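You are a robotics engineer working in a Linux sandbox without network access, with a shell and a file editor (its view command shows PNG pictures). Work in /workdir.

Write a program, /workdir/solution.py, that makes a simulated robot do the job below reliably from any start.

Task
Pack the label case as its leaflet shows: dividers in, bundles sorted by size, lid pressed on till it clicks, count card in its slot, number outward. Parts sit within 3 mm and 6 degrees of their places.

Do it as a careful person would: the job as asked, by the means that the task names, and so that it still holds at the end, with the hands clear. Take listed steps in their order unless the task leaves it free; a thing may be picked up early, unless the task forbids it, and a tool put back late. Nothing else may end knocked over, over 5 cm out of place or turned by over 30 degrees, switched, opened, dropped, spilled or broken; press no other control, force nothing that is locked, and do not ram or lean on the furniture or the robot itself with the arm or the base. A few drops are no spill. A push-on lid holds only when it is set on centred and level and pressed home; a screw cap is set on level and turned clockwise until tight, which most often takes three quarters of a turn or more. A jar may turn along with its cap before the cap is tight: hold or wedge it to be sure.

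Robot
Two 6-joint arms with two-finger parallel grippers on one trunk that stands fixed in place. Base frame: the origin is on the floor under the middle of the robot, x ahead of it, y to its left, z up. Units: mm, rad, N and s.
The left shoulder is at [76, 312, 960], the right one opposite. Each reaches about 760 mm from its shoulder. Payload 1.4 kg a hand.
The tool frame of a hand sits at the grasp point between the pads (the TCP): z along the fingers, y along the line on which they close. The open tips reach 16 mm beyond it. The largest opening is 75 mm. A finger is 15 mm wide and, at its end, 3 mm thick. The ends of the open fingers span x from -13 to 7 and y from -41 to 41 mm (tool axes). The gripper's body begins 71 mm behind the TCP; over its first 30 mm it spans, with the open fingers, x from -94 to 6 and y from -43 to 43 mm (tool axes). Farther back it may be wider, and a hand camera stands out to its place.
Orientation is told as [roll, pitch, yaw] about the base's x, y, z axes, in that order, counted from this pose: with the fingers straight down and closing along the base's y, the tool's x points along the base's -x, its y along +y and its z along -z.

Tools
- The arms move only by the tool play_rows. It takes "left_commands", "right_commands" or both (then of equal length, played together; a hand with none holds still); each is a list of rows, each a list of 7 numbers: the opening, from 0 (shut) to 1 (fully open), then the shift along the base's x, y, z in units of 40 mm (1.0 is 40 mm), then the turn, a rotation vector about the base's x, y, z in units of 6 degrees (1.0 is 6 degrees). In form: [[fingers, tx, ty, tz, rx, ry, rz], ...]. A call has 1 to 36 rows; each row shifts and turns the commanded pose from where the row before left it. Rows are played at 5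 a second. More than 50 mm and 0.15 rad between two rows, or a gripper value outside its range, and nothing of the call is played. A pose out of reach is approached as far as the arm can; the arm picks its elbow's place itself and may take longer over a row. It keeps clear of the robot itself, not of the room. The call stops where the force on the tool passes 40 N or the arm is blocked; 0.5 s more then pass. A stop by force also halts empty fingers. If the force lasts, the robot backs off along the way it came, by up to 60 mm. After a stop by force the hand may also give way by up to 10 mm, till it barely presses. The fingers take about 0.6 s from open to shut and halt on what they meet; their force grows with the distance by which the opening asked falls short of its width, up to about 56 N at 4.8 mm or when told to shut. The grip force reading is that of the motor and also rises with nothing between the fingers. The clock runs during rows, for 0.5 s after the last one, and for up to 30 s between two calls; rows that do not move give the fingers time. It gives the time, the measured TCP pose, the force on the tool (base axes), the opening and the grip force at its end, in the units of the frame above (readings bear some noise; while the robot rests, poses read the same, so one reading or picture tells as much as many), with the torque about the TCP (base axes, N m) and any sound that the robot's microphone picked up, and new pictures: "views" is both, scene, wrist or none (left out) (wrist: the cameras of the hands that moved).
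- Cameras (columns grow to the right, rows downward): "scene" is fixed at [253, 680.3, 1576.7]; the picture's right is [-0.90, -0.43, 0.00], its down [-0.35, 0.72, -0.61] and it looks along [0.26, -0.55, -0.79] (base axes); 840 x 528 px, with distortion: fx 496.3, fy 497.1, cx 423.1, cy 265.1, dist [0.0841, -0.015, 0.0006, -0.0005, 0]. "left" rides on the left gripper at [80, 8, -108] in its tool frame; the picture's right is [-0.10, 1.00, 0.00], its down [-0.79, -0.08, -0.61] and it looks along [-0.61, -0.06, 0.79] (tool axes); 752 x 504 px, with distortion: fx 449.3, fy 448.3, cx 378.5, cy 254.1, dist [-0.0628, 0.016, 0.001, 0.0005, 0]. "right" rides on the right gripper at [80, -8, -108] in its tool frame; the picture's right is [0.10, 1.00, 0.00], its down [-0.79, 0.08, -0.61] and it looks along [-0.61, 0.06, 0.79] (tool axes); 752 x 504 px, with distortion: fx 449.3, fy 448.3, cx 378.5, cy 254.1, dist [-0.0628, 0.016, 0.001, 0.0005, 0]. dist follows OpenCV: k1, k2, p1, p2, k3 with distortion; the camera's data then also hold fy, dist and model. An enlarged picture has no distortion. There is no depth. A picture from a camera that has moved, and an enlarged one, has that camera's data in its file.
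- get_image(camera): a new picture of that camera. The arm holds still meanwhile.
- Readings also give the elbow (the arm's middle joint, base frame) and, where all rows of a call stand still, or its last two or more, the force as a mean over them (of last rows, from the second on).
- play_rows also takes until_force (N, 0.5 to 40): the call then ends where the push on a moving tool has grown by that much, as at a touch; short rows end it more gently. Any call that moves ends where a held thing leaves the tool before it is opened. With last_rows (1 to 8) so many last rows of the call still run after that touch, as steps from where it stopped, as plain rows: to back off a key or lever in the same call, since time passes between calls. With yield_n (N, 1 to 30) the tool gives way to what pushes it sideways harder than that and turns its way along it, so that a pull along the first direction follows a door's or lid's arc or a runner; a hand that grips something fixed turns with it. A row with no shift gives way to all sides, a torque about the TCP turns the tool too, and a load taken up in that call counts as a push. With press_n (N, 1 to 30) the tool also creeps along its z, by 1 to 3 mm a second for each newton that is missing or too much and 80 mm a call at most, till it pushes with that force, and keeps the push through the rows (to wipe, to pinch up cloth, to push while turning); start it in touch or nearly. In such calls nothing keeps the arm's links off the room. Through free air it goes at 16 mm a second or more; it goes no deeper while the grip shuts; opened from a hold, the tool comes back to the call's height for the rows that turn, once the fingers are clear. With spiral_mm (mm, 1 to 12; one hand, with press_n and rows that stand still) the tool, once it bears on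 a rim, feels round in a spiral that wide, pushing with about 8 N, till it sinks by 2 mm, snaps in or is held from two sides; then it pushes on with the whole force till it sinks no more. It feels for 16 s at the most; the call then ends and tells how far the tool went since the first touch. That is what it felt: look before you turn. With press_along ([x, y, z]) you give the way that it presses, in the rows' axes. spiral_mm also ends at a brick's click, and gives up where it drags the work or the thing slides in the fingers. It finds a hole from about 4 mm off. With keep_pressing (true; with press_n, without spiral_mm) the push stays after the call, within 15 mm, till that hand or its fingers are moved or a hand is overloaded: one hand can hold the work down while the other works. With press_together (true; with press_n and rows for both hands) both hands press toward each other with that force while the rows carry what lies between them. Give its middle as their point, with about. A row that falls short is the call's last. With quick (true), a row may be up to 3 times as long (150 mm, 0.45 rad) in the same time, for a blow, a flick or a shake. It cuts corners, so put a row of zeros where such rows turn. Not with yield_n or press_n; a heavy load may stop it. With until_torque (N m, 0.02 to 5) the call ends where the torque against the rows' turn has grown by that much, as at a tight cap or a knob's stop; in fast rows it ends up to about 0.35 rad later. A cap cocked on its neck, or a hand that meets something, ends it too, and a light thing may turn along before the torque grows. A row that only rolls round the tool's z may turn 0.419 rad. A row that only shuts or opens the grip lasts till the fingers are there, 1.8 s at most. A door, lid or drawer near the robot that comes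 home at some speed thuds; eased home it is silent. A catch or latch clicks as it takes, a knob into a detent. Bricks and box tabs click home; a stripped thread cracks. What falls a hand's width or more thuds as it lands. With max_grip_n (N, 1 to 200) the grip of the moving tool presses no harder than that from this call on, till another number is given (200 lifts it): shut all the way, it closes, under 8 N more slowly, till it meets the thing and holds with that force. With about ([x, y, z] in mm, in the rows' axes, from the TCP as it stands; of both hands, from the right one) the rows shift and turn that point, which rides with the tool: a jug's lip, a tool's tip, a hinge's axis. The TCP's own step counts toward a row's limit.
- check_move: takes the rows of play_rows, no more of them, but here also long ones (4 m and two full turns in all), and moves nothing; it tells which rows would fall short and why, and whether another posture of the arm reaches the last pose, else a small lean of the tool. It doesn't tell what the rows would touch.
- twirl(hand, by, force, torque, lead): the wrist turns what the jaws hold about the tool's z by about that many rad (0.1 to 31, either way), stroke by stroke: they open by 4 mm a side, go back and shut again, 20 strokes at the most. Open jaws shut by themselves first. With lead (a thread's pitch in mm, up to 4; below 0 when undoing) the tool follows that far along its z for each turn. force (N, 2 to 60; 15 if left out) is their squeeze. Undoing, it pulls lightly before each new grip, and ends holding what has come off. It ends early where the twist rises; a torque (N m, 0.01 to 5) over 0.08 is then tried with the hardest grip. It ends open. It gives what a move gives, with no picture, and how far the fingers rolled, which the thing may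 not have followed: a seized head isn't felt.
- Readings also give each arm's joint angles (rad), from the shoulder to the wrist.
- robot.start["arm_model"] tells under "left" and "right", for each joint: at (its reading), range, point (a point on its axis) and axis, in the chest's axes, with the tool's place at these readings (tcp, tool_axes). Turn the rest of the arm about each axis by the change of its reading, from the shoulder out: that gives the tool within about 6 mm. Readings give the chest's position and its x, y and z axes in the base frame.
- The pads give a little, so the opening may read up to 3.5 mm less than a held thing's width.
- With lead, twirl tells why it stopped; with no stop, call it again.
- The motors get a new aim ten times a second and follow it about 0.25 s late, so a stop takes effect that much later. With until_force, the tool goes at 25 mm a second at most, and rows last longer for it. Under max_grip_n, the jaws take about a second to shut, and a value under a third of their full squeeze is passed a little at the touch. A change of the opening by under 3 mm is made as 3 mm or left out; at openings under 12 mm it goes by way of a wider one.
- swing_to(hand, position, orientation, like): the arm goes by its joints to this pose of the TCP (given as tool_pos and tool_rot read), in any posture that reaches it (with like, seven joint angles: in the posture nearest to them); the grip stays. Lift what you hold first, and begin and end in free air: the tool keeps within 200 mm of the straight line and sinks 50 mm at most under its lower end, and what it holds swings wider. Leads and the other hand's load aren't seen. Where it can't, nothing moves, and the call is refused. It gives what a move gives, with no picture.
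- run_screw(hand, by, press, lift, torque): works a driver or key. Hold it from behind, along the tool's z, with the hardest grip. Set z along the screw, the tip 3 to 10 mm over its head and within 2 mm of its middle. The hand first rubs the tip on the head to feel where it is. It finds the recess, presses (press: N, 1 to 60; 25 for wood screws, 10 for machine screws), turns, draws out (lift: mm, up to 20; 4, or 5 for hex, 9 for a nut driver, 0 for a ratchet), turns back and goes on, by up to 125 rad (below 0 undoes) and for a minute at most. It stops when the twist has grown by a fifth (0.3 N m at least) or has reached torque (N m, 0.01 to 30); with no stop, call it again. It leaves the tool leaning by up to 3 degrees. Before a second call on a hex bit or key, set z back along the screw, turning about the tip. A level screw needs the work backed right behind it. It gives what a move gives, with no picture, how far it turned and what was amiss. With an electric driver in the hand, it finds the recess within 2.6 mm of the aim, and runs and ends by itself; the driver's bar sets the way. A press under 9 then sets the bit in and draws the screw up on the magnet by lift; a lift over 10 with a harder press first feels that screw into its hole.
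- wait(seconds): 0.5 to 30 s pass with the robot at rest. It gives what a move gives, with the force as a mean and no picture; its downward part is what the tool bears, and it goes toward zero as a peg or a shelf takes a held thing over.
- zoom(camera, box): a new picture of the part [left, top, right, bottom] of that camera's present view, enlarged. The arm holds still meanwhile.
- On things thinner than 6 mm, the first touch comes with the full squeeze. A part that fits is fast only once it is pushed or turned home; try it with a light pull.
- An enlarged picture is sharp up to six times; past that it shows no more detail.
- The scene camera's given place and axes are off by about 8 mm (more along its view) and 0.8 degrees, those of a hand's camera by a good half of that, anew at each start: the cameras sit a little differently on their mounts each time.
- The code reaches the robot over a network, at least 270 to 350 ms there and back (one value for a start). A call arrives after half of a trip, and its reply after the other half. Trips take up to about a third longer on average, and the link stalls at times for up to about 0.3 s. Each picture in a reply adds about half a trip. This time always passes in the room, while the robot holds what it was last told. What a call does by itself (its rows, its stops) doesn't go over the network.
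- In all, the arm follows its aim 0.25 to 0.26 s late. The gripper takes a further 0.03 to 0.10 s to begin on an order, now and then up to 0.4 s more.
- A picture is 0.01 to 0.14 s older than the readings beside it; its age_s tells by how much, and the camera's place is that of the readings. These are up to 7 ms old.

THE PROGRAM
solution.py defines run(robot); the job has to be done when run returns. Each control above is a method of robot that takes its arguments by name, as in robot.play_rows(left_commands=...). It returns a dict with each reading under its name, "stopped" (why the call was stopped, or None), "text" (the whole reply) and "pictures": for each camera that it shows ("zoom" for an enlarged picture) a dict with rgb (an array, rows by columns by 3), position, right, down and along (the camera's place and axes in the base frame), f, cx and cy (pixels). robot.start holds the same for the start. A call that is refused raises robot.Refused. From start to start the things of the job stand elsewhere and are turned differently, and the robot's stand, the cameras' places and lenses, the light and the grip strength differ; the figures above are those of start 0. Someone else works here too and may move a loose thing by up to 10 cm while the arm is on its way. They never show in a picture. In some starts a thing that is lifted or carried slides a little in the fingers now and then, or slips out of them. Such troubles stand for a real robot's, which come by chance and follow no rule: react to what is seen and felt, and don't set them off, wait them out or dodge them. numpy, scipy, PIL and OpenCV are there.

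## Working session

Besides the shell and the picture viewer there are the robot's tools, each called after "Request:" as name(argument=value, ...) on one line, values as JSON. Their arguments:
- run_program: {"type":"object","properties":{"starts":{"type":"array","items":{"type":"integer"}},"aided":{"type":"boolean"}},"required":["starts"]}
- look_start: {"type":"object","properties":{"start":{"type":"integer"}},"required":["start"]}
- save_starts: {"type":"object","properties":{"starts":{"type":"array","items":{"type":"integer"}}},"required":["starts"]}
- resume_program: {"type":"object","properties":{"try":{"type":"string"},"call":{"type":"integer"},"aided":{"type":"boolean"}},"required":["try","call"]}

Start 0 reads:
clock: 0.0
left_tool_pos: [317.9, 533.6, 954.1]
left_tool_rot: [0.01, 0.001, 0.002]
left_force: [-0.2, -0.2, -0.6]
left_wrist_torque: [0.02, -0.02, 0.07]
left_grip_width: 75.0
left_grasp_force: 0.1
left_joint angles: [-0.654, 0.422, 0.0, 1.414, 1.3, 1.58, -0.653]
left_elbow: [162.1, 377.9, 1201.0]
right_tool_pos: [304.6, -136.5, 955.4]
right_tool_rot: [0.005, 0.0, 0.003]
right_force: [0.0, -0.3, 0.2]
right_wrist_torque: [0.01, 0.0, -0.01]
right_grip_width: 75.0
right_grasp_force: 0.0
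right_joint angles: [0.513, 0.229, 0.0, 1.669, 1.241, 1.566, 0.51]
right_elbow: [129.1, -261.0, 1216.8]
chest position: [-0.1, 0.1, 959.9]
chest axes: [[1.0, 0.0, 0.0], [0.0, 1.0, 0.0], [0.0, 0.0, 1.0]]
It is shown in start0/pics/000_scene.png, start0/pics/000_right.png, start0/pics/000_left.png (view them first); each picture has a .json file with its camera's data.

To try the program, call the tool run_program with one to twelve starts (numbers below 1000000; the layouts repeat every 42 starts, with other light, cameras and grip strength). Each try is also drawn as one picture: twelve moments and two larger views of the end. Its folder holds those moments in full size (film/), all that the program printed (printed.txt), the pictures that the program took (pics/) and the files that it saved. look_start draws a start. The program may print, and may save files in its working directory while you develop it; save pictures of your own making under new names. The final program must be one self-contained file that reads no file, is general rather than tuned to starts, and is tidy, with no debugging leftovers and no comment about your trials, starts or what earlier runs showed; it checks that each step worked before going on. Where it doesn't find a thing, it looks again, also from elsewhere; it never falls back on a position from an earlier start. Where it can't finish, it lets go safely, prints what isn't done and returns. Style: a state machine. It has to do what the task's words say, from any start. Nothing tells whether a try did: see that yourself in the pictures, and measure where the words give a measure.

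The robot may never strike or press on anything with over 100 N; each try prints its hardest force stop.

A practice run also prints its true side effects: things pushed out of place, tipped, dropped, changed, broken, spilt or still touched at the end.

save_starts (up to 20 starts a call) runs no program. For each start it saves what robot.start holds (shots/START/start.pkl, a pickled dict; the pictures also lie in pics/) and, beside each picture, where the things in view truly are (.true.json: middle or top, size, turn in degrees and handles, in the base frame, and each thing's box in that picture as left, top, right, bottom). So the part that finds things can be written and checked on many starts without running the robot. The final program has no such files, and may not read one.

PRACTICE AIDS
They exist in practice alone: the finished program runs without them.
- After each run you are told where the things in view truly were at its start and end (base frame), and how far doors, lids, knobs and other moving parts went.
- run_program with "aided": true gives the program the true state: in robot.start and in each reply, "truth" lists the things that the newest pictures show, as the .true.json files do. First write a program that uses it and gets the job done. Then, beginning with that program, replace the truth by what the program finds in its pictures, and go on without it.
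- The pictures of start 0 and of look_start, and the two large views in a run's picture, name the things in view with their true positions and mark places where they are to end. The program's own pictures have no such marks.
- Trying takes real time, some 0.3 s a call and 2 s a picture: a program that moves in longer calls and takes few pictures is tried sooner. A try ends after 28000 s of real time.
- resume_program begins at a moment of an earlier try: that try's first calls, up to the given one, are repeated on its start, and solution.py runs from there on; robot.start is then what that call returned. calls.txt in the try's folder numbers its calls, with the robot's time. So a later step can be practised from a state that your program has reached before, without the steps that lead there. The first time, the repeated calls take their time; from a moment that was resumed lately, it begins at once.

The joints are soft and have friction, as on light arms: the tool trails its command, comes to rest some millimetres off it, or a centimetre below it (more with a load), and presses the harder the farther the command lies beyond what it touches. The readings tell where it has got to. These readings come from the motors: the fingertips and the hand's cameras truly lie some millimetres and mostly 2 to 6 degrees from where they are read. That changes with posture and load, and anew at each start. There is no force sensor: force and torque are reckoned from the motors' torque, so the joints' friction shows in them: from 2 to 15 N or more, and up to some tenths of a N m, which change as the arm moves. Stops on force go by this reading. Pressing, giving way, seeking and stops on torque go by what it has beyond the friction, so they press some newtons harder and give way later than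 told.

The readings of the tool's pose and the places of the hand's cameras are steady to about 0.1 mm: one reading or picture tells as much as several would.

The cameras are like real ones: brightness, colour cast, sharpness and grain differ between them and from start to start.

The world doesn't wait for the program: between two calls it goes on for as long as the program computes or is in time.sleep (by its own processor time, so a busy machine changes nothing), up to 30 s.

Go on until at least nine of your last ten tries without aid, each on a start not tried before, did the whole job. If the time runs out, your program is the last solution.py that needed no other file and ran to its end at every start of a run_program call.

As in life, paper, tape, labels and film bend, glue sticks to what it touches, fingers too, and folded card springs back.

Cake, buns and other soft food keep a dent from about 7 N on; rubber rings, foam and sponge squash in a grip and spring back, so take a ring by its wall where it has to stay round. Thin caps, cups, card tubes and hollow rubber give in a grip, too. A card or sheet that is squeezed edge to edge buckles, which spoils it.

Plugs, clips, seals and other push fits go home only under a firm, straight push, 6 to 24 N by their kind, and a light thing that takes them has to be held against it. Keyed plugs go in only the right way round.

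```bash
cd /workdir && ls -laR . | head -50 && cat start0/pics/*.json; nproc; free -g; python3 -c "import cv2, scipy, numpy; print(cv2.__version__, scipy.__version__, numpy.__version__)"
```

```text
.:
total 16
drwxr-xr-x  4 agent agent 4096 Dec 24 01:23 .
drwxr-xr-x 22 root  root  4096 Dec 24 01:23 ..
drwxr-xr-x  2 agent agent 4096 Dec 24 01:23 pics
drwxr-xr-x  3 agent agent 4096 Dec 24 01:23 start0

./pics:
total 8
drwxr-xr-x 2 agent agent 4096 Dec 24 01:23 .
drwxr-xr-x 4 agent agent 4096 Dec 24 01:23 ..

./start0:
total 12
drwxr-xr-x 3 agent agent 4096 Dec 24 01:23 .
drwxr-xr-x 4 agent agent 4096 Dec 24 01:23 ..
drwxr-xr-x 2 agent agent 4096 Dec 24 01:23 pics

./start0/pics:
total 1532
drwxr-xr-x 2 agent agent   4096 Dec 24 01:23 .
drwxr-xr-x 3 agent agent   4096 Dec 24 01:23 ..
-rw-r--r-- 1 agent agent    271 Jan  1  1970 000_left.json
-rw-r--r-- 1 agent agent 472792 Jan  1  1970 000_left.png
-rw-r--r-- 1 agent agent    273 Jan  1  1970 000_right.json
-rw-r--r-- 1 agent agent 432184 Jan  1  1970 000_right.png
-rw-r--r-- 1 agent agent    273 Jan  1  1970 000_scene.json
-rw-r--r-- 1 agent agent 635029 Jan  1  1970 000_scene.png
{"position": [238.1, 540.2, 1061.8], "right": [0.0943, 0.9955, 0.011], "down": [0.7878, -0.0814, 0.6106], "along": [0.6087, -0.049, -0.7918], "f": 449.3, "cx": 378.5, "cy": 254.1, "fy": 448.3, "dist": [-0.0628, 0.016, 0.001, 0.0005, 0], "model": "radial", "age_s": 0.015}{"position": [224.7, -144.5, 1063.4], "right": [-0.1016, 0.9948, 0.0061], "down": [0.7862, 0.0765, 0.6133], "along": [0.6096, 0.0671, -0.7899], "f": 449.3, "cx": 378.5, "cy": 254.1, "fy": 448.3, "dist": [-0.0628, 0.016, 0.001, 0.0005, 0], "model": "radial", "age_s": 0.016}{"position": [253.0, 680.3, 1576.7], "right": [-0.9004, -0.435, 0.0], "down": [-0.3458, 0.7156, -0.6069], "along":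 [0.264, -0.5465, -0.7948], "f": 496.3, "cx": 423.1, "cy": 265.1, "fy": 497.1, "dist": [0.0841, -0.015, 0.0006, -0.0005, 0], "model": "radial", "age_s": 0.018}2
               total        used        free      shared  buff/cache   available
Mem:               3           0           3           0           0           3
Swap:              0           0           0
4.12.0 1.16.1 2.3.5
```

View /workdir/start0/pics/000_scene.png

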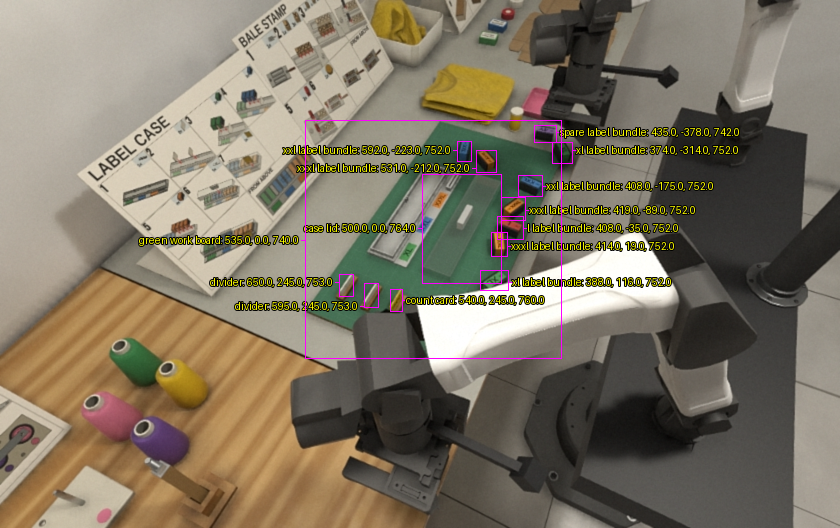

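View /workdir/start0/pics/000_right.png

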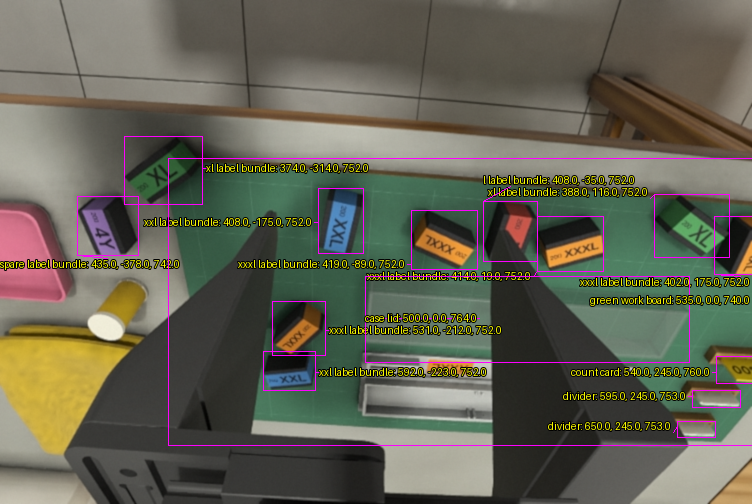

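View /workdir/start0/pics/000_left.png

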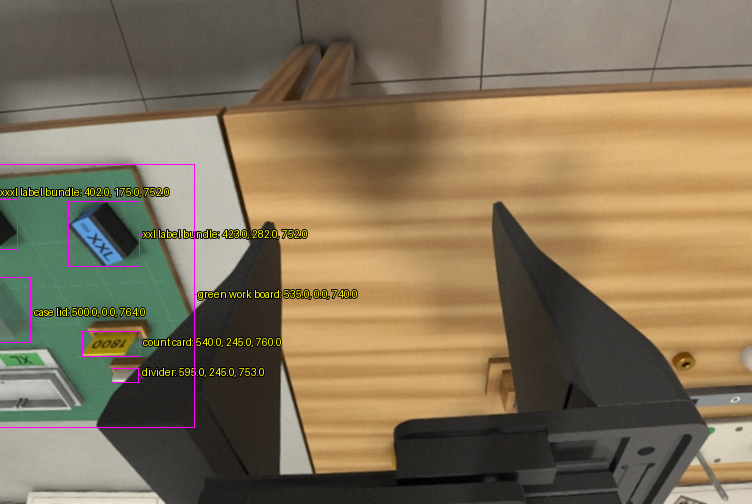

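Request:
save_starts(starts=[0,1,2,3,4,5,6,7,8,9,10,11,12,13,14,15,16,17,18,19])

```text
shots/0: start.pkl, pics/000_scene.true.json, pics/000_right.true.json, pics/000_left.true.json
shots/1: start.pkl, pics/000_scene.true.json, pics/000_right.true.json, pics/000_left.true.json
shots/2: start.pkl, pics/000_scene.true.json, pics/000_right.true.json, pics/000_left.true.json
shots/3: start.pkl, pics/000_scene.true.json, pics/000_right.true.json, pics/000_left.true.json
shots/4: start.pkl, pics/000_scene.true.json, pics/000_right.true.json, pics/000_left.true.json
shots/5: start.pkl, pics/000_scene.true.json, pics/000_right.true.json, pics/000_left.true.json
shots/6: start.pkl, pics/000_scene.true.json, pics/000_right.true.json, pics/000_left.true.json
shots/7: start.pkl, pics/000_scene.true.json, pics/000_right.true.json, pics/000_left.true.json
shots/8: start.pkl, pics/000_scene.true.json, pics/000_right.true.json, pics/000_left.true.json
shots/9: start.pkl, pics/000_scene.true.json, pics/000_right.true.json, pics/000_left.true.json
shots/10: start.pkl, pics/000_scene.true.json, pics/000_right.true.json, pics/000_left.true.json
shots/11: start.pkl, pics/000_scene.true.json, pics/000_right.true.json, pics/000_left.true.json
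shots/12: start.pkl, pics/000_scene.true.json, pics/000_right.true.json, pics/000_left.true.json
shots/13: start.pkl, pics/000_scene.true.json, pics/000_right.true.json, pics/000_left.true.json
shots/14: start.pkl, pics/000_scene.true.json, pics/000_right.true.json, pics/000_left.true.json
shots/15: start.pkl, pics/000_scene.true.json, pics/000_right.true.json, pics/000_left.true.json
shots/16: start.pkl, pics/000_scene.true.json, pics/000_right.true.json, pics/000_left.true.json
shots/17: start.pkl, pics/000_scene.true.json, pics/000_right.true.json, pics/000_left.true.json
shots/18: start.pkl, pics/000_scene.true.json, pics/000_right.true.json, pics/000_left.true.json
shots/19: start.pkl, pics/000_scene.true.json, pics/000_right.true.json, pics/000_left.true.json
```

Request:
look_start(start=1)

```text
clock: 0.0
left_tool_pos: [293.5, 159.0, 989.2]
left_tool_rot: [-0.003, 0.002, -0.002]
left_force: [-0.1, 0.3, 0.6]
left_wrist_torque: [0.01, 0.01, 0.02]
left_grip_width: 75.0
left_grasp_force: 0.1
left_joint angles: [0.468, 0.148, 0.0, 1.63, 1.363, 1.567, 0.466]
left_elbow: [112.1, 273.0, 1220.9]
right_tool_pos: [262.8, -72.4, 987.1]
right_tool_rot: [0.007, 0.0, 0.002]
right_force: [-0.5, -0.5, -0.6]
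right_wrist_torque: [0.0, 0.04, 0.0]
right_grip_width: 75.0
right_grasp_force: 0.0
right_joint angles: [0.742, 0.239, 0.0, 1.527, 1.37, 1.566, 0.74]
right_elbow: [121.0, -243.8, 1216.0]
chest position: [0.0, -0.1, 960.1]
chest axes: [[1.0, 0.0004, 0.0], [-0.0004, 1.0, 0.0], [0.0, 0.0, 1.0]]
pictures: runs/002_start1/pics/000_scene.png, runs/002_start1/pics/000_right.png, runs/002_start1/pics/000_left.png
```

```bash
cd /workdir && ls shots/0 shots/0/pics; cat shots/0/pics/000_scene.true.json; echo; python3 -c "
import pickle
d=pickle.load(open('shots/0/start.pkl','rb'))
for k,v in d.items():
    if k=='pictures':
        for c,p in v.items(): print(c,{a:(b if a!='rgb' else b.shape) for a,b in p.items()})
    else: print(k,':',v)
"
```

```text
shots/0:
pics
start.pkl

shots/0/pics:
000_left.json
000_left.png
000_left.true.json
000_right.json
000_right.png
000_right.true.json
000_scene.json
000_scene.png
000_scene.true.json
{"time_s": 0.0, "things": [{"name": "divider", "centre": [650.0, 245.0, 753.0], "size": [3.0, 46.0, 26.0], "yaw": 0.0, "tilt": 0, "foot_top_z": [740.0, 766.0], "box": [339, 274, 353, 296]}, {"name": "divider", "centre": [595.0, 245.0, 753.0], "size": [3.0, 46.0, 26.0], "yaw": 0.0, "tilt": 0, "foot_top_z": [740.0, 766.0], "box": [364, 283, 378, 307]}, {"name": "xxl label bundle", "centre": [423.0, 282.0, 752.0], "size": [28.0, 45.0, 24.0], "yaw": -73.0, "tilt": 0, "foot_top_z": [740.0, 764.0]}, {"name": "xxxl label bundle", "centre": [402.0, 175.0, 752.0], "size": [28.0, 45.0, 24.0], "yaw": -83.0, "tilt": 0, "foot_top_z": [740.0, 764.0]}, {"name": "xl label bundle", "centre": [388.0, 116.0, 752.0], "size": [28.0, 45.0, 24.0], "yaw": -27.0, "tilt": 0, "foot_top_z": [740.0, 764.0], "box": [480, 270, 508, 290]}, {"name": "xxxl label bundle", "centre": [414.0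, 19.0, 752.0], "size": [28.0, 45.0, 24.0], "yaw": 24.0, "tilt": 0, "foot_top_z": [740.0, 764.0], "box": [491, 232, 507, 256]}, {"name": "xxxl label bundle", "centre": [419.0, -89.0, 752.0], "size": [28.0, 45.0, 24.0], "yaw": 157.0, "tilt": 0, "foot_top_z": [740.0, 764.0], "box": [501, 197, 525, 220]}, {"name": "xxl label bundle", "centre": [408.0, -175.0, 752.0], "size": [28.0, 45.0, 24.0], "yaw": -99.0, "tilt": 0, "foot_top_z": [740.0, 764.0], "box": [518, 175, 542, 196]}, {"name": "xl label bundle", "centre": [374.0, -314.0, 752.0], "size": [28.0, 45.0, 24.0], "yaw": 36.0, "tilt": 0, "foot_top_z": [740.0, 764.0], "box": [552, 142, 572, 163]}, {"name": "xxxl label bundle", "centre": [531.0, -212.0, 752.0], "size": [28.0, 45.0, 24.0], "yaw": -127.0, "tilt": 0, "foot_top_z": [740.0, 764.0], "box": [476, 150, 496, 172]}, {"name": "xxl label bundle", "centre": [592.0, -223.0, 752.0], "size": [28.0, 45.0, 24.0], "yaw": 14.0, "tilt": 0, "foot_top_z": [740.0, 764.0], "box": [457, 141, 471, 161]}, {"name": "count card", "centre": [540.0, 245.0, 760.0], "size": [44.0, 2.0, 40.0], "yaw": -90.0, "tilt": 0, "foot_top_z": [740.0, 780.0], "box": [390, 289, 402, 311]}, {"name": "case lid", "centre": [500.0, 0.0, 764.0], "size": [294.0, 61.0, 49.0], "yaw": -90.0, "tilt": 0, "foot_top_z": [740.0, 789.0], "box": [422, 174, 501, 283]}, {"name": "l label bundle", "centre": [408.0, -35.0, 752.0], "size": [28.0, 45.0, 24.0], "yaw": -94.0, "tilt": 0, "foot_top_z": [740.0, 764.0], "box": [497, 216, 523, 239]}, {"name": "spare label bundle", "centre": [435.0, -378.0, 742.0], "size": [28.0, 45.0, 24.0], "yaw": -84.0, "tilt": 0, "foot_top_z": [730.0, 754.0], "box": [534, 125, 556, 142]}, {"name": "green work board", "centre": [535.0, 0.0, 740.0], "size": [640.0, 330.0, 21.0], "yaw": -90.0, "tilt":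 0, "foot_top_z": [730.0, 751.0], "box": [305, 120, 561, 358]}]}
stopped : None
text : clock: 0.0
left_tool_pos: [317.9, 533.6, 954.1]
left_tool_rot: [0.01, 0.001, 0.002]
left_force: [-0.2, -0.2, -0.6]
left_wrist_torque: [0.02, -0.02, 0.07]
left_grip_width: 75.0
left_grasp_force: 0.1
left_joint angles: [-0.654, 0.422, 0.0, 1.414, 1.3, 1.58, -0.653]
left_elbow: [162.1, 377.9, 1201.0]
right_tool_pos: [304.6, -136.5, 955.4]
right_tool_rot: [0.005, 0.0, 0.003]
right_force: [0.0, -0.3, 0.2]
right_wrist_torque: [0.01, 0.0, -0.01]
right_grip_width: 75.0
right_grasp_force: 0.0
right_joint angles: [0.513, 0.229, 0.0, 1.669, 1.241, 1.566, 0.51]
right_elbow: [129.1, -261.0, 1216.8]
chest position: [-0.1, 0.1, 959.9]
chest axes: [[1.0, 0.0, 0.0], [0.0, 1.0, 0.0], [0.0, 0.0, 1.0]]
clock : 0.0
left_tool_pos : [317.9, 533.6, 954.1]
left_tool_rot : [0.01, 0.001, 0.002]
left_force : [-0.2, -0.2, -0.6]
left_wrist_torque : [0.02, -0.02, 0.07]
left_grip_width : 75.0
left_grasp_force : 0.1
left_joint angles : [-0.654, 0.422, 0.0, 1.414, 1.3, 1.58, -0.653]
left_elbow : [162.1, 377.9, 1201.0]
right_tool_pos : [304.6, -136.5, 955.4]
right_tool_rot : [0.005, 0.0, 0.003]
right_force : [0.0, -0.3, 0.2]
right_wrist_torque : [0.01, 0.0, -0.01]
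right_grip_width : 75.0
right_grasp_force : 0.0
right_joint angles : [0.513, 0.229, 0.0, 1.669, 1.241, 1.566, 0.51]
right_elbow : [129.1, -261.0, 1216.8]
chest position : [-0.1, 0.1, 959.9]
chest axes : [[1.0, 0.0, 0.0], [0.0, 1.0, 0.0], [0.0, 0.0, 1.0]]
scene {'position': array([ 253. ,  680.3, 1576.7]), 'right': array([-0.9004, -0.435 ,  0.    ]), 'down': array([-0.3458,  0.7156, -0.6069]), 'along': array([ 0.264 , -0.5465, -0.7948]), 'f': 496.3, 'cx': 423.1, 'cy': 265.1, 'fy': 497.1, 'dist': array([ 0.0841, -0.015 ,  0.0006, -0.0005,  0.    ]), 'model': 'radial', 'age_s': 0.018, 'rgb': (528, 840, 3)}
right {'position': array([ 224.7, -144.5, 1063.4]), 'right': array([-0.1016,  0.9948,  0.0061]), 'down': array([0.7862, 0.0765, 0.6133]), 'along': array([ 0.6096,  0.0671, -0.7899]), 'f': 449.3, 'cx': 378.5, 'cy': 254.1, 'fy': 448.3, 'dist': array([-0.0628,  0.016 ,  0.001 ,  0.0005,  0.    ]), 'model': 'radial', 'age_s': 0.016, 'rgb': (504, 752, 3)}
left {'position': array([ 238.1,  540.2, 1061.8]), 'right': array([0.0943, 0.9955, 0.011 ]), 'down': array([ 0.7878, -0.0814,  0.6106]), 'along': array([ 0.6087, -0.049 , -0.7918]), 'f': 449.3, 'cx': 378.5, 'cy': 254.1, 'fy': 448.3, 'dist': array([-0.0628,  0.016 ,  0.001 ,  0.0005,  0.    ]), 'model': 'radial', 'age_s': 0.015, 'rgb': (504, 752, 3)}
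arm_model : {'left': {'at': [-0.65467, 0.42289, 0.0, 1.41354, 1.29957, 1.5797, -0.65223], 'range': [[-2.58309, 3.01942], [-1.53589, 2.05949], [0.0, 0.0], [0.03491, 3.05433], [-1.53589, 1.53589], [0.03491, 3.10669], [-2.05949, 2.05949]], 'point': [[60.0, 300.0, -40.9], [75.9, 312.2, 0.0], [75.9, 312.2, 0.0], [161.8, 378.1, 240.7], [361.9, 531.7, 234.3], [393.5, 556.0, 160.5], [362.1, 532.3, 125.0]], 'axis': [[0.0, 0.0, -1.0], [-0.6089, 0.7932, 0.0], [0.0, 0.0, 0.0], [-0.6089, 0.7932, 0.0], [-0.6089, 0.7932, 0.0], [0.7932, 0.6089, 0.0055], [0.0011, -0.0105, 0.9999]], 'slides': [False, False, False, False, False, False, False], 'tcp': [318.0, 533.6, -6.0], 'tool_axes': [[-1.0, -0.0025, 0.0011], [-0.0025, 0.9999, 0.0105], [-0.0011, 0.0105, -0.9999]]}, 'right': {'at': [0.51348, 0.22811, 0.0, 1.66836, 1.2418, 1.56608, 0.50999], 'range': [[-2.58309, 3.01942], [-1.53589, 2.05949], [0.0, 0.0], [0.03491, 3.05433], [-1.53589, 1.53589], [0.03491, 3.10669], [-2.05949, 2.05949]], 'point': [[60.0, -300.0, -40.9], [77.4, -290.2, 0.0], [77.4, -290.2, 0.0], [129.4, -260.8, 257.2], [348.3, -137.4, 235.6], [382.9, -117.9, 161.7], [348.6, -137.1, 126.3]], 'axis': [[0.0, 0.0, 1.0], [-0.4913, 0.871, 0.0], [0.0, 0.0, 0.0], [-0.4913, 0.871, 0.0], [-0.4913, 0.871, 0.0], [-0.871, -0.4913, -0.0033], [0.0005, 0.0057, -1.0]], 'slides': [False, False, False, False, False, False, False], 'tcp': [304.6, -136.5, -4.7], 'tool_axes': [[-1.0, -0.0035, -0.0006], [-0.0035, 1.0, 0.0057], [0.0005, 0.0057, -1.0]]}}
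```

View /workdir/runs/002_start1/pics/000_scene.png

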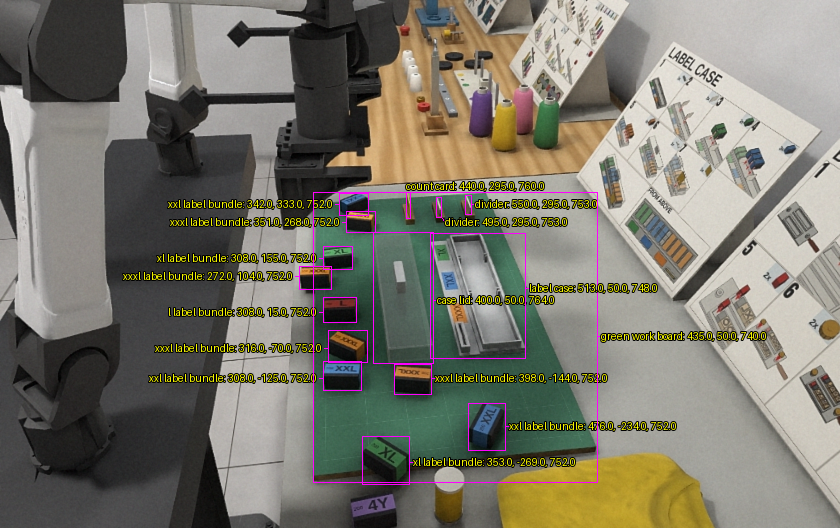

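Request:
save_starts(starts=[20,21,22,23,24,25,26,27,28,29,30,31,32,33,34,35,36,37,38,39])

```text
shots/20: start.pkl, pics/000_scene.true.json, pics/000_right.true.json, pics/000_left.true.json
shots/21: start.pkl, pics/000_scene.true.json, pics/000_right.true.json, pics/000_left.true.json
shots/22: start.pkl, pics/000_scene.true.json, pics/000_right.true.json, pics/000_left.true.json
shots/23: start.pkl, pics/000_scene.true.json, pics/000_right.true.json, pics/000_left.true.json
shots/24: start.pkl, pics/000_scene.true.json, pics/000_right.true.json, pics/000_left.true.json
shots/25: start.pkl, pics/000_scene.true.json, pics/000_right.true.json, pics/000_left.true.json
shots/26: start.pkl, pics/000_scene.true.json, pics/000_right.true.json, pics/000_left.true.json
shots/27: start.pkl, pics/000_scene.true.json, pics/000_right.true.json, pics/000_left.true.json
shots/28: start.pkl, pics/000_scene.true.json, pics/000_right.true.json, pics/000_left.true.json
shots/29: start.pkl, pics/000_scene.true.json, pics/000_right.true.json, pics/000_left.true.json
shots/30: start.pkl, pics/000_scene.true.json, pics/000_right.true.json, pics/000_left.true.json
shots/31: start.pkl, pics/000_scene.true.json, pics/000_right.true.json, pics/000_left.true.json
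shots/32: start.pkl, pics/000_scene.true.json, pics/000_right.true.json, pics/000_left.true.json
shots/33: start.pkl, pics/000_scene.true.json, pics/000_right.true.json, pics/000_left.true.json
shots/34: start.pkl, pics/000_scene.true.json, pics/000_right.true.json, pics/000_left.true.json
shots/35: start.pkl, pics/000_scene.true.json, pics/000_right.true.json, pics/000_left.true.json
shots/36: start.pkl, pics/000_scene.true.json, pics/000_right.true.json, pics/000_left.true.json
shots/37: start.pkl, pics/000_scene.true.json, pics/000_right.true.json, pics/000_left.true.json
shots/38: start.pkl, pics/000_scene.true.json, pics/000_right.true.json, pics/000_left.true.json
shots/39: start.pkl, pics/000_scene.true.json, pics/000_right.true.json, pics/000_left.true.json
```

Request:
save_starts(starts=[40,41,42,43])

```text
shots/40: start.pkl, pics/000_scene.true.json, pics/000_right.true.json, pics/000_left.true.json
shots/41: start.pkl, pics/000_scene.true.json, pics/000_right.true.json, pics/000_left.true.json
shots/42: start.pkl, pics/000_scene.true.json, pics/000_right.true.json, pics/000_left.true.json
shots/43: start.pkl, pics/000_scene.true.json, pics/000_right.true.json, pics/000_left.true.json
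```

```bash
cd /workdir && mkdir -p dev && cat > dev/tab.py <<'E'
import json,pickle
def things(s):
    out=[]
    for c in ('scene','left','right'):
        for t in json.load(open(f'/workdir/shots/{s}/pics/000_{c}.true.json'))['things']:
            if not any(t['name']==o['name'] and t['centre']==o['centre'] for o in out): out.append(t)
    return out
if __name__=='__main__':
  for s in range(44):
    T=things(s); d=pickle.load(open(f'/workdir/shots/{s}/start.pkl','rb'))
    f=lambda n:[(*map(int,t['centre']),int(t['yaw'])) for t in T if t['name']==n]
    from collections import Counter
    print(s,'board',f('green work board'),'case',f('label case'),'lid',f('case lid'),'card',f('count card'),'div',[x[:2] for x in f('divider')],''.join(f'{k}:{v} ' for k,v in sorted(Counter(t['name'].split()[0] for t in T if 'bundle' in t['name']).items())),'cam',d['pictures']['scene']['position'].round().astype(int))
E
python3 dev/tab.py; python3 -c "
import sys; sys.path.insert(0,'dev')
from tab import *
seen=set()
for s in range(44):
    for t in things(s):
        k=(t['name'],tuple(t['size']),tuple(sorted(set(t.keys())-{'box'})))
        if k not in seen: seen.add(k); print(s,t)
"
```

```text
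0 board [(535, 0, 740, -90)] case [] lid [(500, 0, 764, -90)] card [(540, 245, 760, -90)] div [(650, 245), (595, 245)] l:1 spare:1 xl:2 xxl:3 xxxl:4  cam [ 253  680 1577]
1 board [(435, 50, 740, -90)] case [(513, 50, 748, -90)] lid [(400, 50, 764, -90)] card [(440, 295, 760, -90)] div [(550, 295), (495, 295)] l:1 xl:2 xxl:3 xxxl:4  cam [ 334 -796 1374]
2 board [(535, -100, 740, -90)] case [] lid [(500, -100, 764, -90)] card [(540, 145, 760, -90)] div [(650, 145), (595, 145)] l:1 xl:2 xxl:3 xxxl:4  cam [  92  439 1631]
3 board [(535, 50, 740, -90)] case [] lid [(500, 50, 764, -90)] card [(540, 295, 760, -90)] div [(650, 295), (595, 295)] l:1 spare:1 xl:2 xxl:3 xxxl:4  cam [ 456  783 1506]
4 board [(435, 50, 740, -90)] case [] lid [(400, 50, 764, -90)] card [(440, 295, 760, -90)] div [(550, 295), (495, 295)] l:1 spare:1 xl:2 xxl:3 xxxl:4  cam [ 394  796 1515]
5 board [] case [] lid [(550, 100, 764, -90)] card [(590, 345, 760, -90)] div [(700, 345), (645, 345)] l:1 spare:1 xl:2 xxl:3 xxxl:4  cam [  146 -1011  2321]
6 board [(485, 50, 740, -90)] case [] lid [(450, 50, 764, -90)] card [(490, 295, 760, -90)] div [(600, 295), (545, 295)] l:1 spare:1 xl:2 xxl:3 xxxl:4  cam [  61  702 1498]
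7 board [(435, -50, 740, -90)] case [(513, -50, 748, -90)] lid [(400, -50, 764, -90)] card [(440, 195, 760, -90)] div [(550, 195), (495, 195)] l:1 xl:2 xxl:3 xxxl:4  cam [ 305  619 1630]
8 board [(535, 50, 740, -90)] case [] lid [(500, 50, 764, -90)] card [(540, 295, 760, -90)] div [(650, 295), (595, 295)] l:1 spare:1 xl:2 xxl:3 xxxl:4  cam [ -19  634 1448]
9 board [(435, 50, 740, -90)] case [(513, 50, 748, -90)] lid [(404, 105, 764, 97)] card [(440, 295, 760, -90)] div [(550, 295), (495, 295)] l:1 xl:2 xxl:3 xxxl:4  cam [  62  719 1501]
10 board [(435, -50, 740, -90)] case [(513, -50, 748, -90)] lid [(400, -50, 764, -90)] card [(440, 195, 760, -90)] div [(550, 195), (495, 195)] l:1 xl:2 xxl:3 xxxl:4  cam [ 407  668 1535]
11 board [(485, 0, 740, -90)] case [(563, 0, 748, -90)] lid [(450, 0, 764, -90)] card [(490, 245, 760, -90)] div [(600, 245), (545, 245)] l:1 xl:2 xxl:3 xxxl:4  cam [ 173 -913 1814]
12 board [] case [] lid [(558, 97, 764, 92)] card [(590, 295, 760, -90)] div [(700, 295), (645, 295)] spare:1 xl:2 xxl:3 xxxl:4  cam [ 153   -1 1846]
13 board [(435, 0, 740, -90)] case [(513, 0, 748, -90)] lid [(400, 0, 764, -90)] card [(440, 245, 760, -90)] div [(550, 245), (495, 245)] l:1 xl:2 xxl:3 xxxl:4  cam [ 194  925 1787]
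14 board [(385, 50, 740, -90)] case [(463, 50, 748, -90)] lid [(350, 50, 764, -90)] card [(390, 295, 760, -90)] div [(500, 295), (445, 295)] l:1 xl:2 xxl:3 xxxl:4  cam [ 115  836 1393]
15 board [(485, 50, 740, -90)] case [] lid [(450, 50, 764, -90)] card [(490, 295, 760, -90)] div [(600, 295), (545, 295)] l:1 spare:1 xl:2 xxl:3 xxxl:4  cam [ -51  689 1383]
16 board [(435, -100, 740, -90)] case [(513, -100, 748, -90)] lid [(400, -100, 764, -90)] card [(440, 145, 760, -90)] div [(550, 145), (495, 145)] l:1 xl:2 xxl:3 xxxl:4  cam [ 249 -873 1435]
17 board [(435, 50, 740, -90)] case [] lid [(400, 50, 764, -90)] card [(440, 295, 760, -90)] div [(550, 295), (495, 295)] l:1 spare:1 xl:2 xxl:3 xxxl:4  cam [ 172 1037 1722]
18 board [(385, 50, 740, -90)] case [(463, 50, 748, -90)] lid [(350, 50, 764, -90)] card [(390, 295, 760, -90)] div [(500, 295), (445, 295)] l:1 xl:2 xxl:3 xxxl:4  cam [ 237  867 1396]
19 board [(485, -100, 740, -90)] case [] lid [(450, -100, 764, -90)] card [(490, 145, 760, -90)] div [(600, 145), (545, 145)] l:1 spare:1 xl:2 xxl:3 xxxl:4  cam [ 324 -939 1375]
20 board [(485, 100, 740, -90)] case [] lid [(450, 100, 764, -90)] card [(490, 345, 760, -90)] div [(600, 345), (545, 345)] l:1 spare:1 xl:2 xxl:3 xxxl:4  cam [ -59 1412 1816]
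21 board [(485, 100, 740, -90)] case [] lid [(450, 100, 764, -90)] card [(490, 345, 760, -90)] div [(600, 345), (545, 345)] l:1 spare:1 xl:2 xxl:3 xxxl:4  cam [ -24 1038 1694]
22 board [(385, 50, 740, -90)] case [(463, 50, 748, -90)] lid [(350, 50, 764, -90)] card [(390, 295, 760, -90)] div [(500, 295), (445, 295)] l:1 xl:2 xxl:3 xxxl:4  cam [ 229  749 1564]
23 board [(435, 50, 740, -90)] case [(513, 50, 748, -90)] lid [(400, 50, 764, -90)] card [(440, 295, 760, -90)] div [(550, 295), (495, 295)] l:1 xl:2 xxl:3 xxxl:4  cam [-128  898 1749]
24 board [(385, 0, 740, -90)] case [(463, 0, 748, -90)] lid [(350, 0, 764, -90)] card [(390, 245, 760, -90)] div [(500, 245), (445, 245)] l:1 xl:2 xxl:3 xxxl:4  cam [ 358  753 1524]
25 board [(535, -50, 740, -90)] case [(613, -50, 748, -90)] lid [(500, -50, 764, -90)] card [(540, 195, 760, -90)] div [(650, 195), (595, 195)] l:1 xl:2 xxl:3 xxxl:4  cam [ 340 -839 1446]
26 board [(435, 0, 740, -90)] case [(513, 0, 748, -90)] lid [(400, 0, 764, -90)] card [(440, 245, 760, -90)] div [(550, 245), (495, 245)] l:1 xl:2 xxl:3 xxxl:4  cam [ 170 -956 1820]
27 board [(385, 50, 740, -90)] case [(463, 50, 748, -90)] lid [(350, 50, 764, -90)] card [(390, 295, 760, -90)] div [(500, 295), (445, 295)] l:1 xl:2 xxl:3 xxxl:4  cam [ 211 -645 1510]
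28 board [(485, 50, 740, -90)] case [] lid [(450, 50, 764, -90)] card [(490, 295, 760, -90)] div [(600, 295), (545, 295)] l:1 xl:2 xxl:3 xxxl:4  cam [ 302 -903 1600]
29 board [(385, 0, 740, -90)] case [(463, 0, 748, -90)] lid [(350, 0, 764, -90)] card [(390, 245, 760, -90)] div [(500, 245), (445, 245)] l:1 xl:2 xxl:3 xxxl:4  cam [  71 1075 1606]
30 board [(535, -100, 740, -90)] case [] lid [(500, -100, 764, -90)] card [(540, 145, 760, -90)] div [(650, 145), (595, 145)] l:1 spare:1 xl:2 xxl:3 xxxl:4  cam [ 334  524 1664]
31 board [(485, 50, 740, -90)] case [] lid [(450, 50, 764, -90)] card [(490, 295, 760, -90)] div [(600, 295), (545, 295)] l:1 spare:1 xl:2 xxl:3 xxxl:4  cam [  88  750 1429]
32 board [(535, -100, 740, -90)] case [] lid [(488, -58, 764, -90)] card [(540, 145, 760, -90)] div [(650, 145), (595, 145)] l:1 spare:1 xl:2 xxl:3 xxxl:4  cam [   10 -1355  1792]
33 board [(535, 0, 740, -90)] case [(613, 0, 748, -90)] lid [(500, 0, 764, -90)] card [(540, 245, 760, -90)] div [(650, 245), (595, 245)] l:1 xl:2 xxl:3 xxxl:4  cam [ -40 -844 1613]
34 board [] case [] lid [(500, 100, 764, -90)] card [(540, 345, 760, -90)] div [(650, 345), (595, 345)] l:1 spare:1 xl:2 xxl:3 xxxl:4  cam [ 424  836 1499]
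35 board [(535, -100, 740, -90)] case [] lid [(500, -100, 764, -90)] card [(540, 145, 760, -90)] div [(650, 145), (595, 145)] l:1 spare:1 xl:2 xxl:3 xxxl:4  cam [ 161  426 1664]
36 board [(485, -100, 740, -90)] case [] lid [(450, -100, 764, -90)] card [(490, 145, 760, -90)] div [(600, 145), (545, 145)] l:1 spare:1 xl:2 xxl:3 xxxl:4  cam [  113 -1158  1537]
37 board [(535, 0, 740, -90)] case [] lid [(500, 0, 764, -90)] card [(540, 245, 760, -90)] div [(650, 245), (595, 245)] l:1 spare:1 xl:2 xxl:3 xxxl:4  cam [ 386  772 1492]
38 board [] case [] lid [(450, 100, 764, -90)] card [(490, 345, 760, -90)] div [(600, 345), (545, 345)] spare:1 xl:2 xxl:3 xxxl:4  cam [ 363  716 1666]
39 board [(535, 50, 740, -90)] case [] lid [(500, 50, 764, -90)] card [(540, 295, 760, -90)] div [(650, 295), (595, 295)] l:1 spare:1 xl:2 xxl:3 xxxl:4  cam [-217 -713 2264]
40 board [(535, 50, 740, -90)] case [] lid [(500, 50, 764, -90)] card [(540, 295, 760, -90)] div [(650, 295), (595, 295)] l:1 spare:1 xl:2 xxl:3 xxxl:4  cam [ 321 -943 1524]
41 board [(435, -50, 740, -90)] case [(513, -50, 748, -90)] lid [(400, -50, 764, -90)] card [(440, 195, 760, -90)] div [(550, 195), (495, 195)] l:1 xl:2 xxl:3 xxxl:4  cam [ 168 -924 1226]
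42 board [(535, 0, 740, -90)] case [] lid [(500, 0, 764, -90)] card [(540, 245, 760, -90)] div [(650, 245), (595, 245)] l:1 spare:1 xl:2 xxl:3 xxxl:4  cam [ 462  795 1413]
43 board [(435, 50, 740, -90)] case [] lid [(400, 50, 764, -90)] card [(440, 295, 760, -90)] div [(550, 295), (495, 295)] l:1 spare:1 xl:2 xxl:3 xxxl:4  cam [ 248  593 1662]
0 {'name': 'divider', 'centre': [650.0, 245.0, 753.0], 'size': [3.0, 46.0, 26.0], 'yaw': 0.0, 'tilt': 0, 'foot_top_z': [740.0, 766.0], 'box': [339, 274, 353, 296]}
0 {'name': 'xxl label bundle', 'centre': [423.0, 282.0, 752.0], 'size': [28.0, 45.0, 24.0], 'yaw': -73.0, 'tilt': 0, 'foot_top_z': [740.0, 764.0]}
0 {'name': 'xxxl label bundle', 'centre': [402.0, 175.0, 752.0], 'size': [28.0, 45.0, 24.0], 'yaw': -83.0, 'tilt': 0, 'foot_top_z': [740.0, 764.0]}
0 {'name': 'xl label bundle', 'centre': [388.0, 116.0, 752.0], 'size': [28.0, 45.0, 24.0], 'yaw': -27.0, 'tilt': 0, 'foot_top_z': [740.0, 764.0], 'box': [480, 270, 508, 290]}
0 {'name': 'count card', 'centre': [540.0, 245.0, 760.0], 'size': [44.0, 2.0, 40.0], 'yaw': -90.0, 'tilt': 0, 'foot_top_z': [740.0, 780.0], 'box': [390, 289, 402, 311]}
0 {'name': 'case lid', 'centre': [500.0, 0.0, 764.0], 'size': [294.0, 61.0, 49.0], 'yaw': -90.0, 'tilt': 0, 'foot_top_z': [740.0, 789.0], 'box': [422, 174, 501, 283]}
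0 {'name': 'l label bundle', 'centre': [408.0, -35.0, 752.0], 'size': [28.0, 45.0, 24.0], 'yaw': -94.0, 'tilt': 0, 'foot_top_z': [740.0, 764.0], 'box': [497, 216, 523, 239]}
0 {'name': 'spare label bundle', 'centre': [435.0, -378.0, 742.0], 'size': [28.0, 45.0, 24.0], 'yaw': -84.0, 'tilt': 0, 'foot_top_z': [730.0, 754.0], 'box': [534, 125, 556, 142]}
0 {'name': 'green work board', 'centre': [535.0, 0.0, 740.0], 'size': [640.0, 330.0, 21.0], 'yaw': -90.0, 'tilt': 0, 'foot_top_z': [730.0, 751.0], 'box': [305, 120, 561, 358]}
1 {'name': 'label case', 'centre': [513.0, 50.0, 748.0], 'size': [297.0, 91.0, 17.0], 'yaw': -90.0, 'tilt': 0, 'foot_top_z': [740.0, 757.0], 'box': [430, 233, 525, 358]}
2 {'name': 'square mast', 'centre': [647.0, 560.0, 840.0], 'size': [16.0, 16.0, 201.0], 'yaw': -90.0, 'tilt': 0, 'foot_top_z': [740.0, 941.0], 'box': [-15, 507, 6, 536]}
5 {'name': 'small square tray', 'centre': [520.0, -390.0, 741.0], 'size': [110.0, 100.0, 22.0], 'yaw': -90.0, 'tilt': 0, 'foot_top_z': [730.0, 752.0], 'box': [462, 439, 516, 494]}
12 {'name': 'thread reel', 'centre': [565.0, -330.0, 757.0], 'size': [31.0, 31.0, 55.0], 'yaw': 90.0, 'tilt': 0, 'foot_top_z': [730.0, 785.0], 'box': [592, 285, 615, 306]}
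```

```bash
cd /workdir && python3 -c "
import cv2,numpy as np
for k in range(2):
    ims=[cv2.resize(cv2.imread(f'shots/{s}/pics/000_scene.png'),(560,352),interpolation=cv2.INTER_AREA) for s in range(2+k*12,2+k*12+12)]
    cv2.imwrite(f'pics/m{k}.png',np.vstack([np.hstack(ims[i*3:i*3+3]) for i in range(4)]))
"
```

```text
(no output)
```

View /workdir/pics/m0.png

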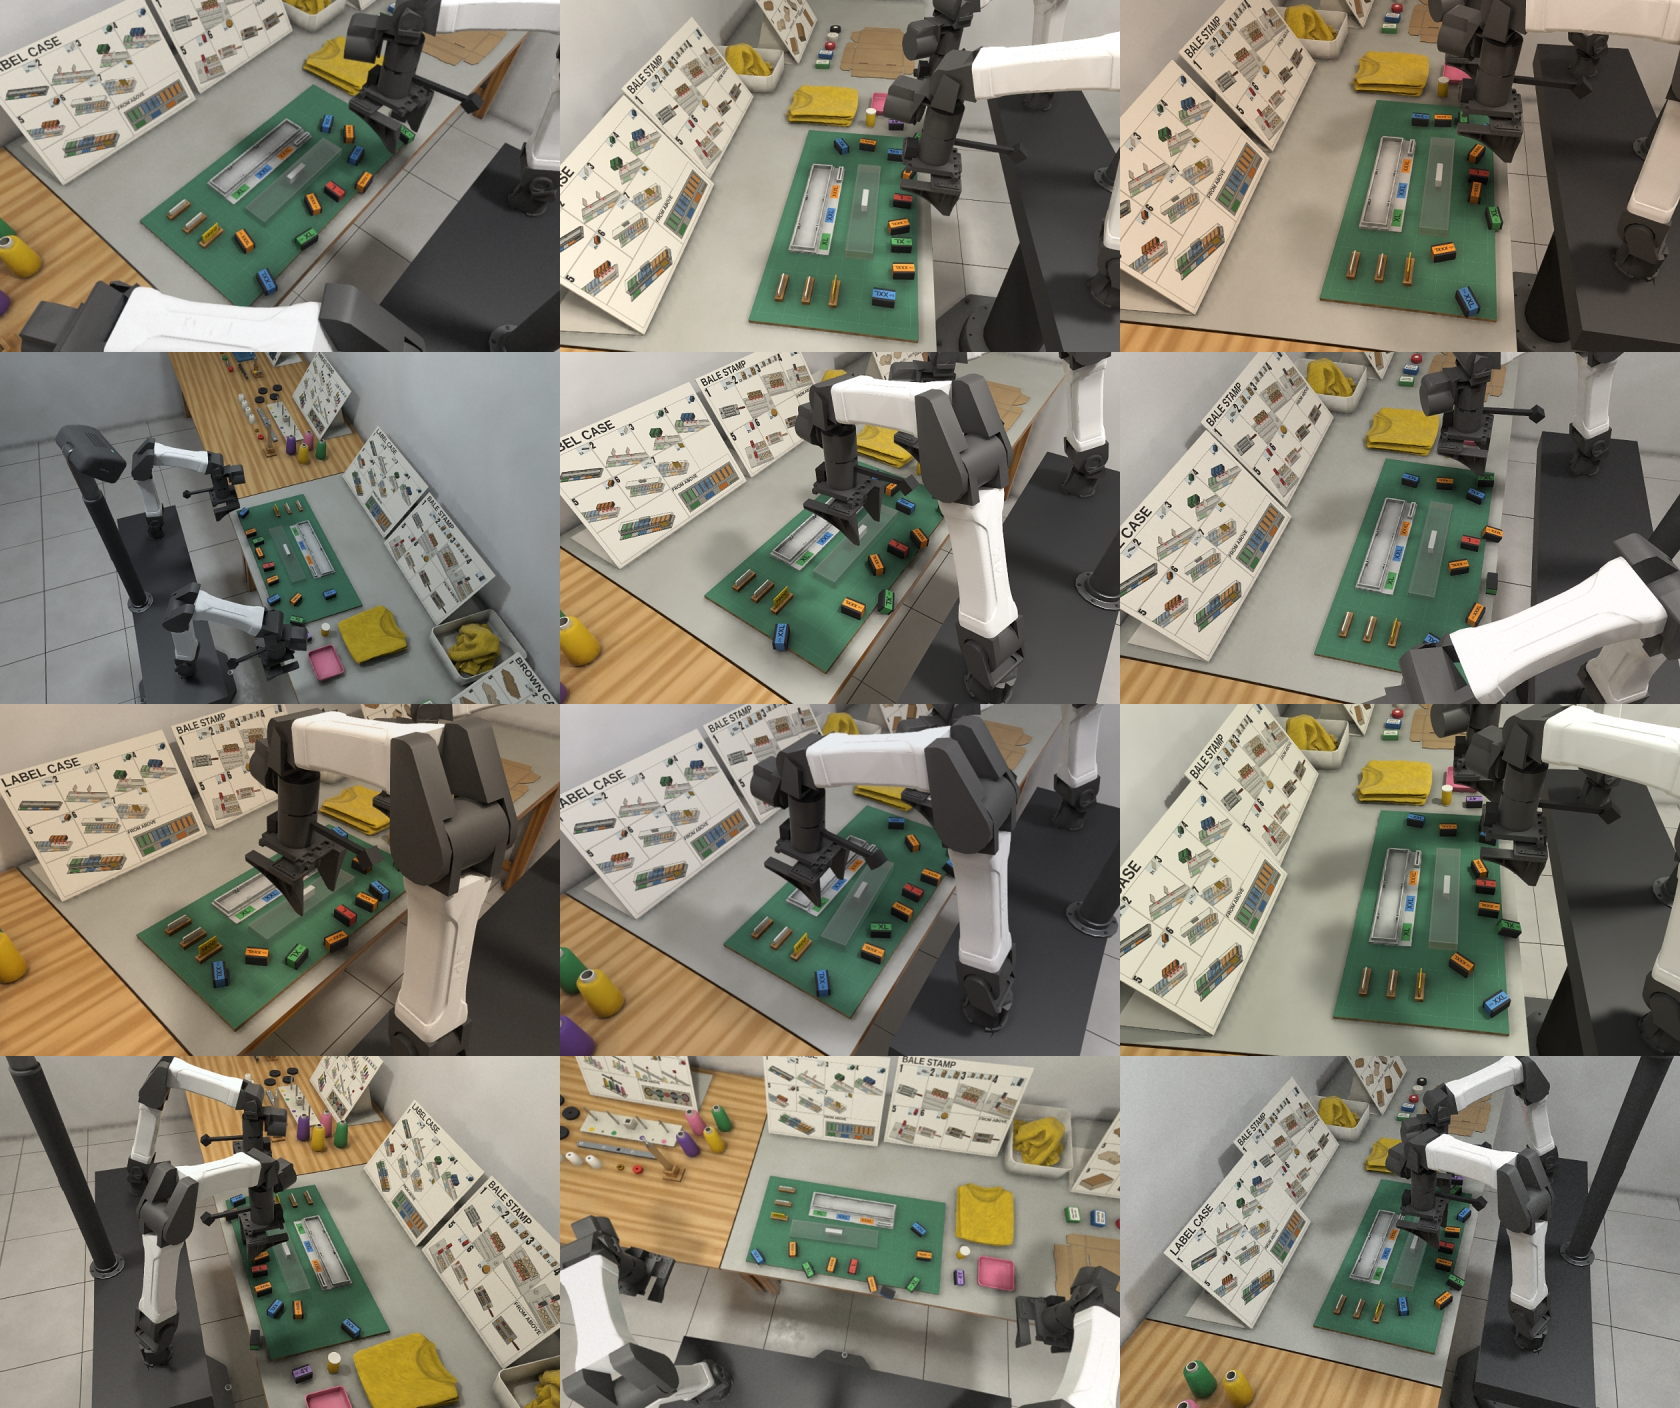

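```bash
cd /workdir && cat > solution.py <<'E'
import numpy as np, cv2
def proj(p,X):
    d=np.array(X,float)-p['position']; z=d@p['along']
    x,y=d@p['right']/z,d@p['down']/z; r=x*x+y*y; k=p['dist']; s=1+k[0]*r+k[1]*r*r
    return np.array([p['f']*x*s+p['cx'],p['fy']*y*s+p['cy']]),z
def run(robot):
    st=robot.start; p=st['pictures']['scene']
    b=[t for t in st['truth'] if t['name']=='count card'][0]['centre']
    b=np.array([b[0]-5,b[1]-245,740.])
    for X,w in (((370,240,130),260),((78,0,8),170),((78,90,8),80),((78,-90,8),80),((60,245,10),90),((-35,0,20),170)):
        u,z=proj(p,b+X); r=w*p['f']/z
        box=[max(0,u[0]-r),max(0,u[1]-r*.75),min(840,u[0]+r),min(528,u[1]+r*.75)]
        o=robot.zoom(camera='scene',box=[int(v) for v in box])
        print(box,o['text'],o['pictures']['zoom']['rgb'].shape)
E
```

```text
(no output)
```

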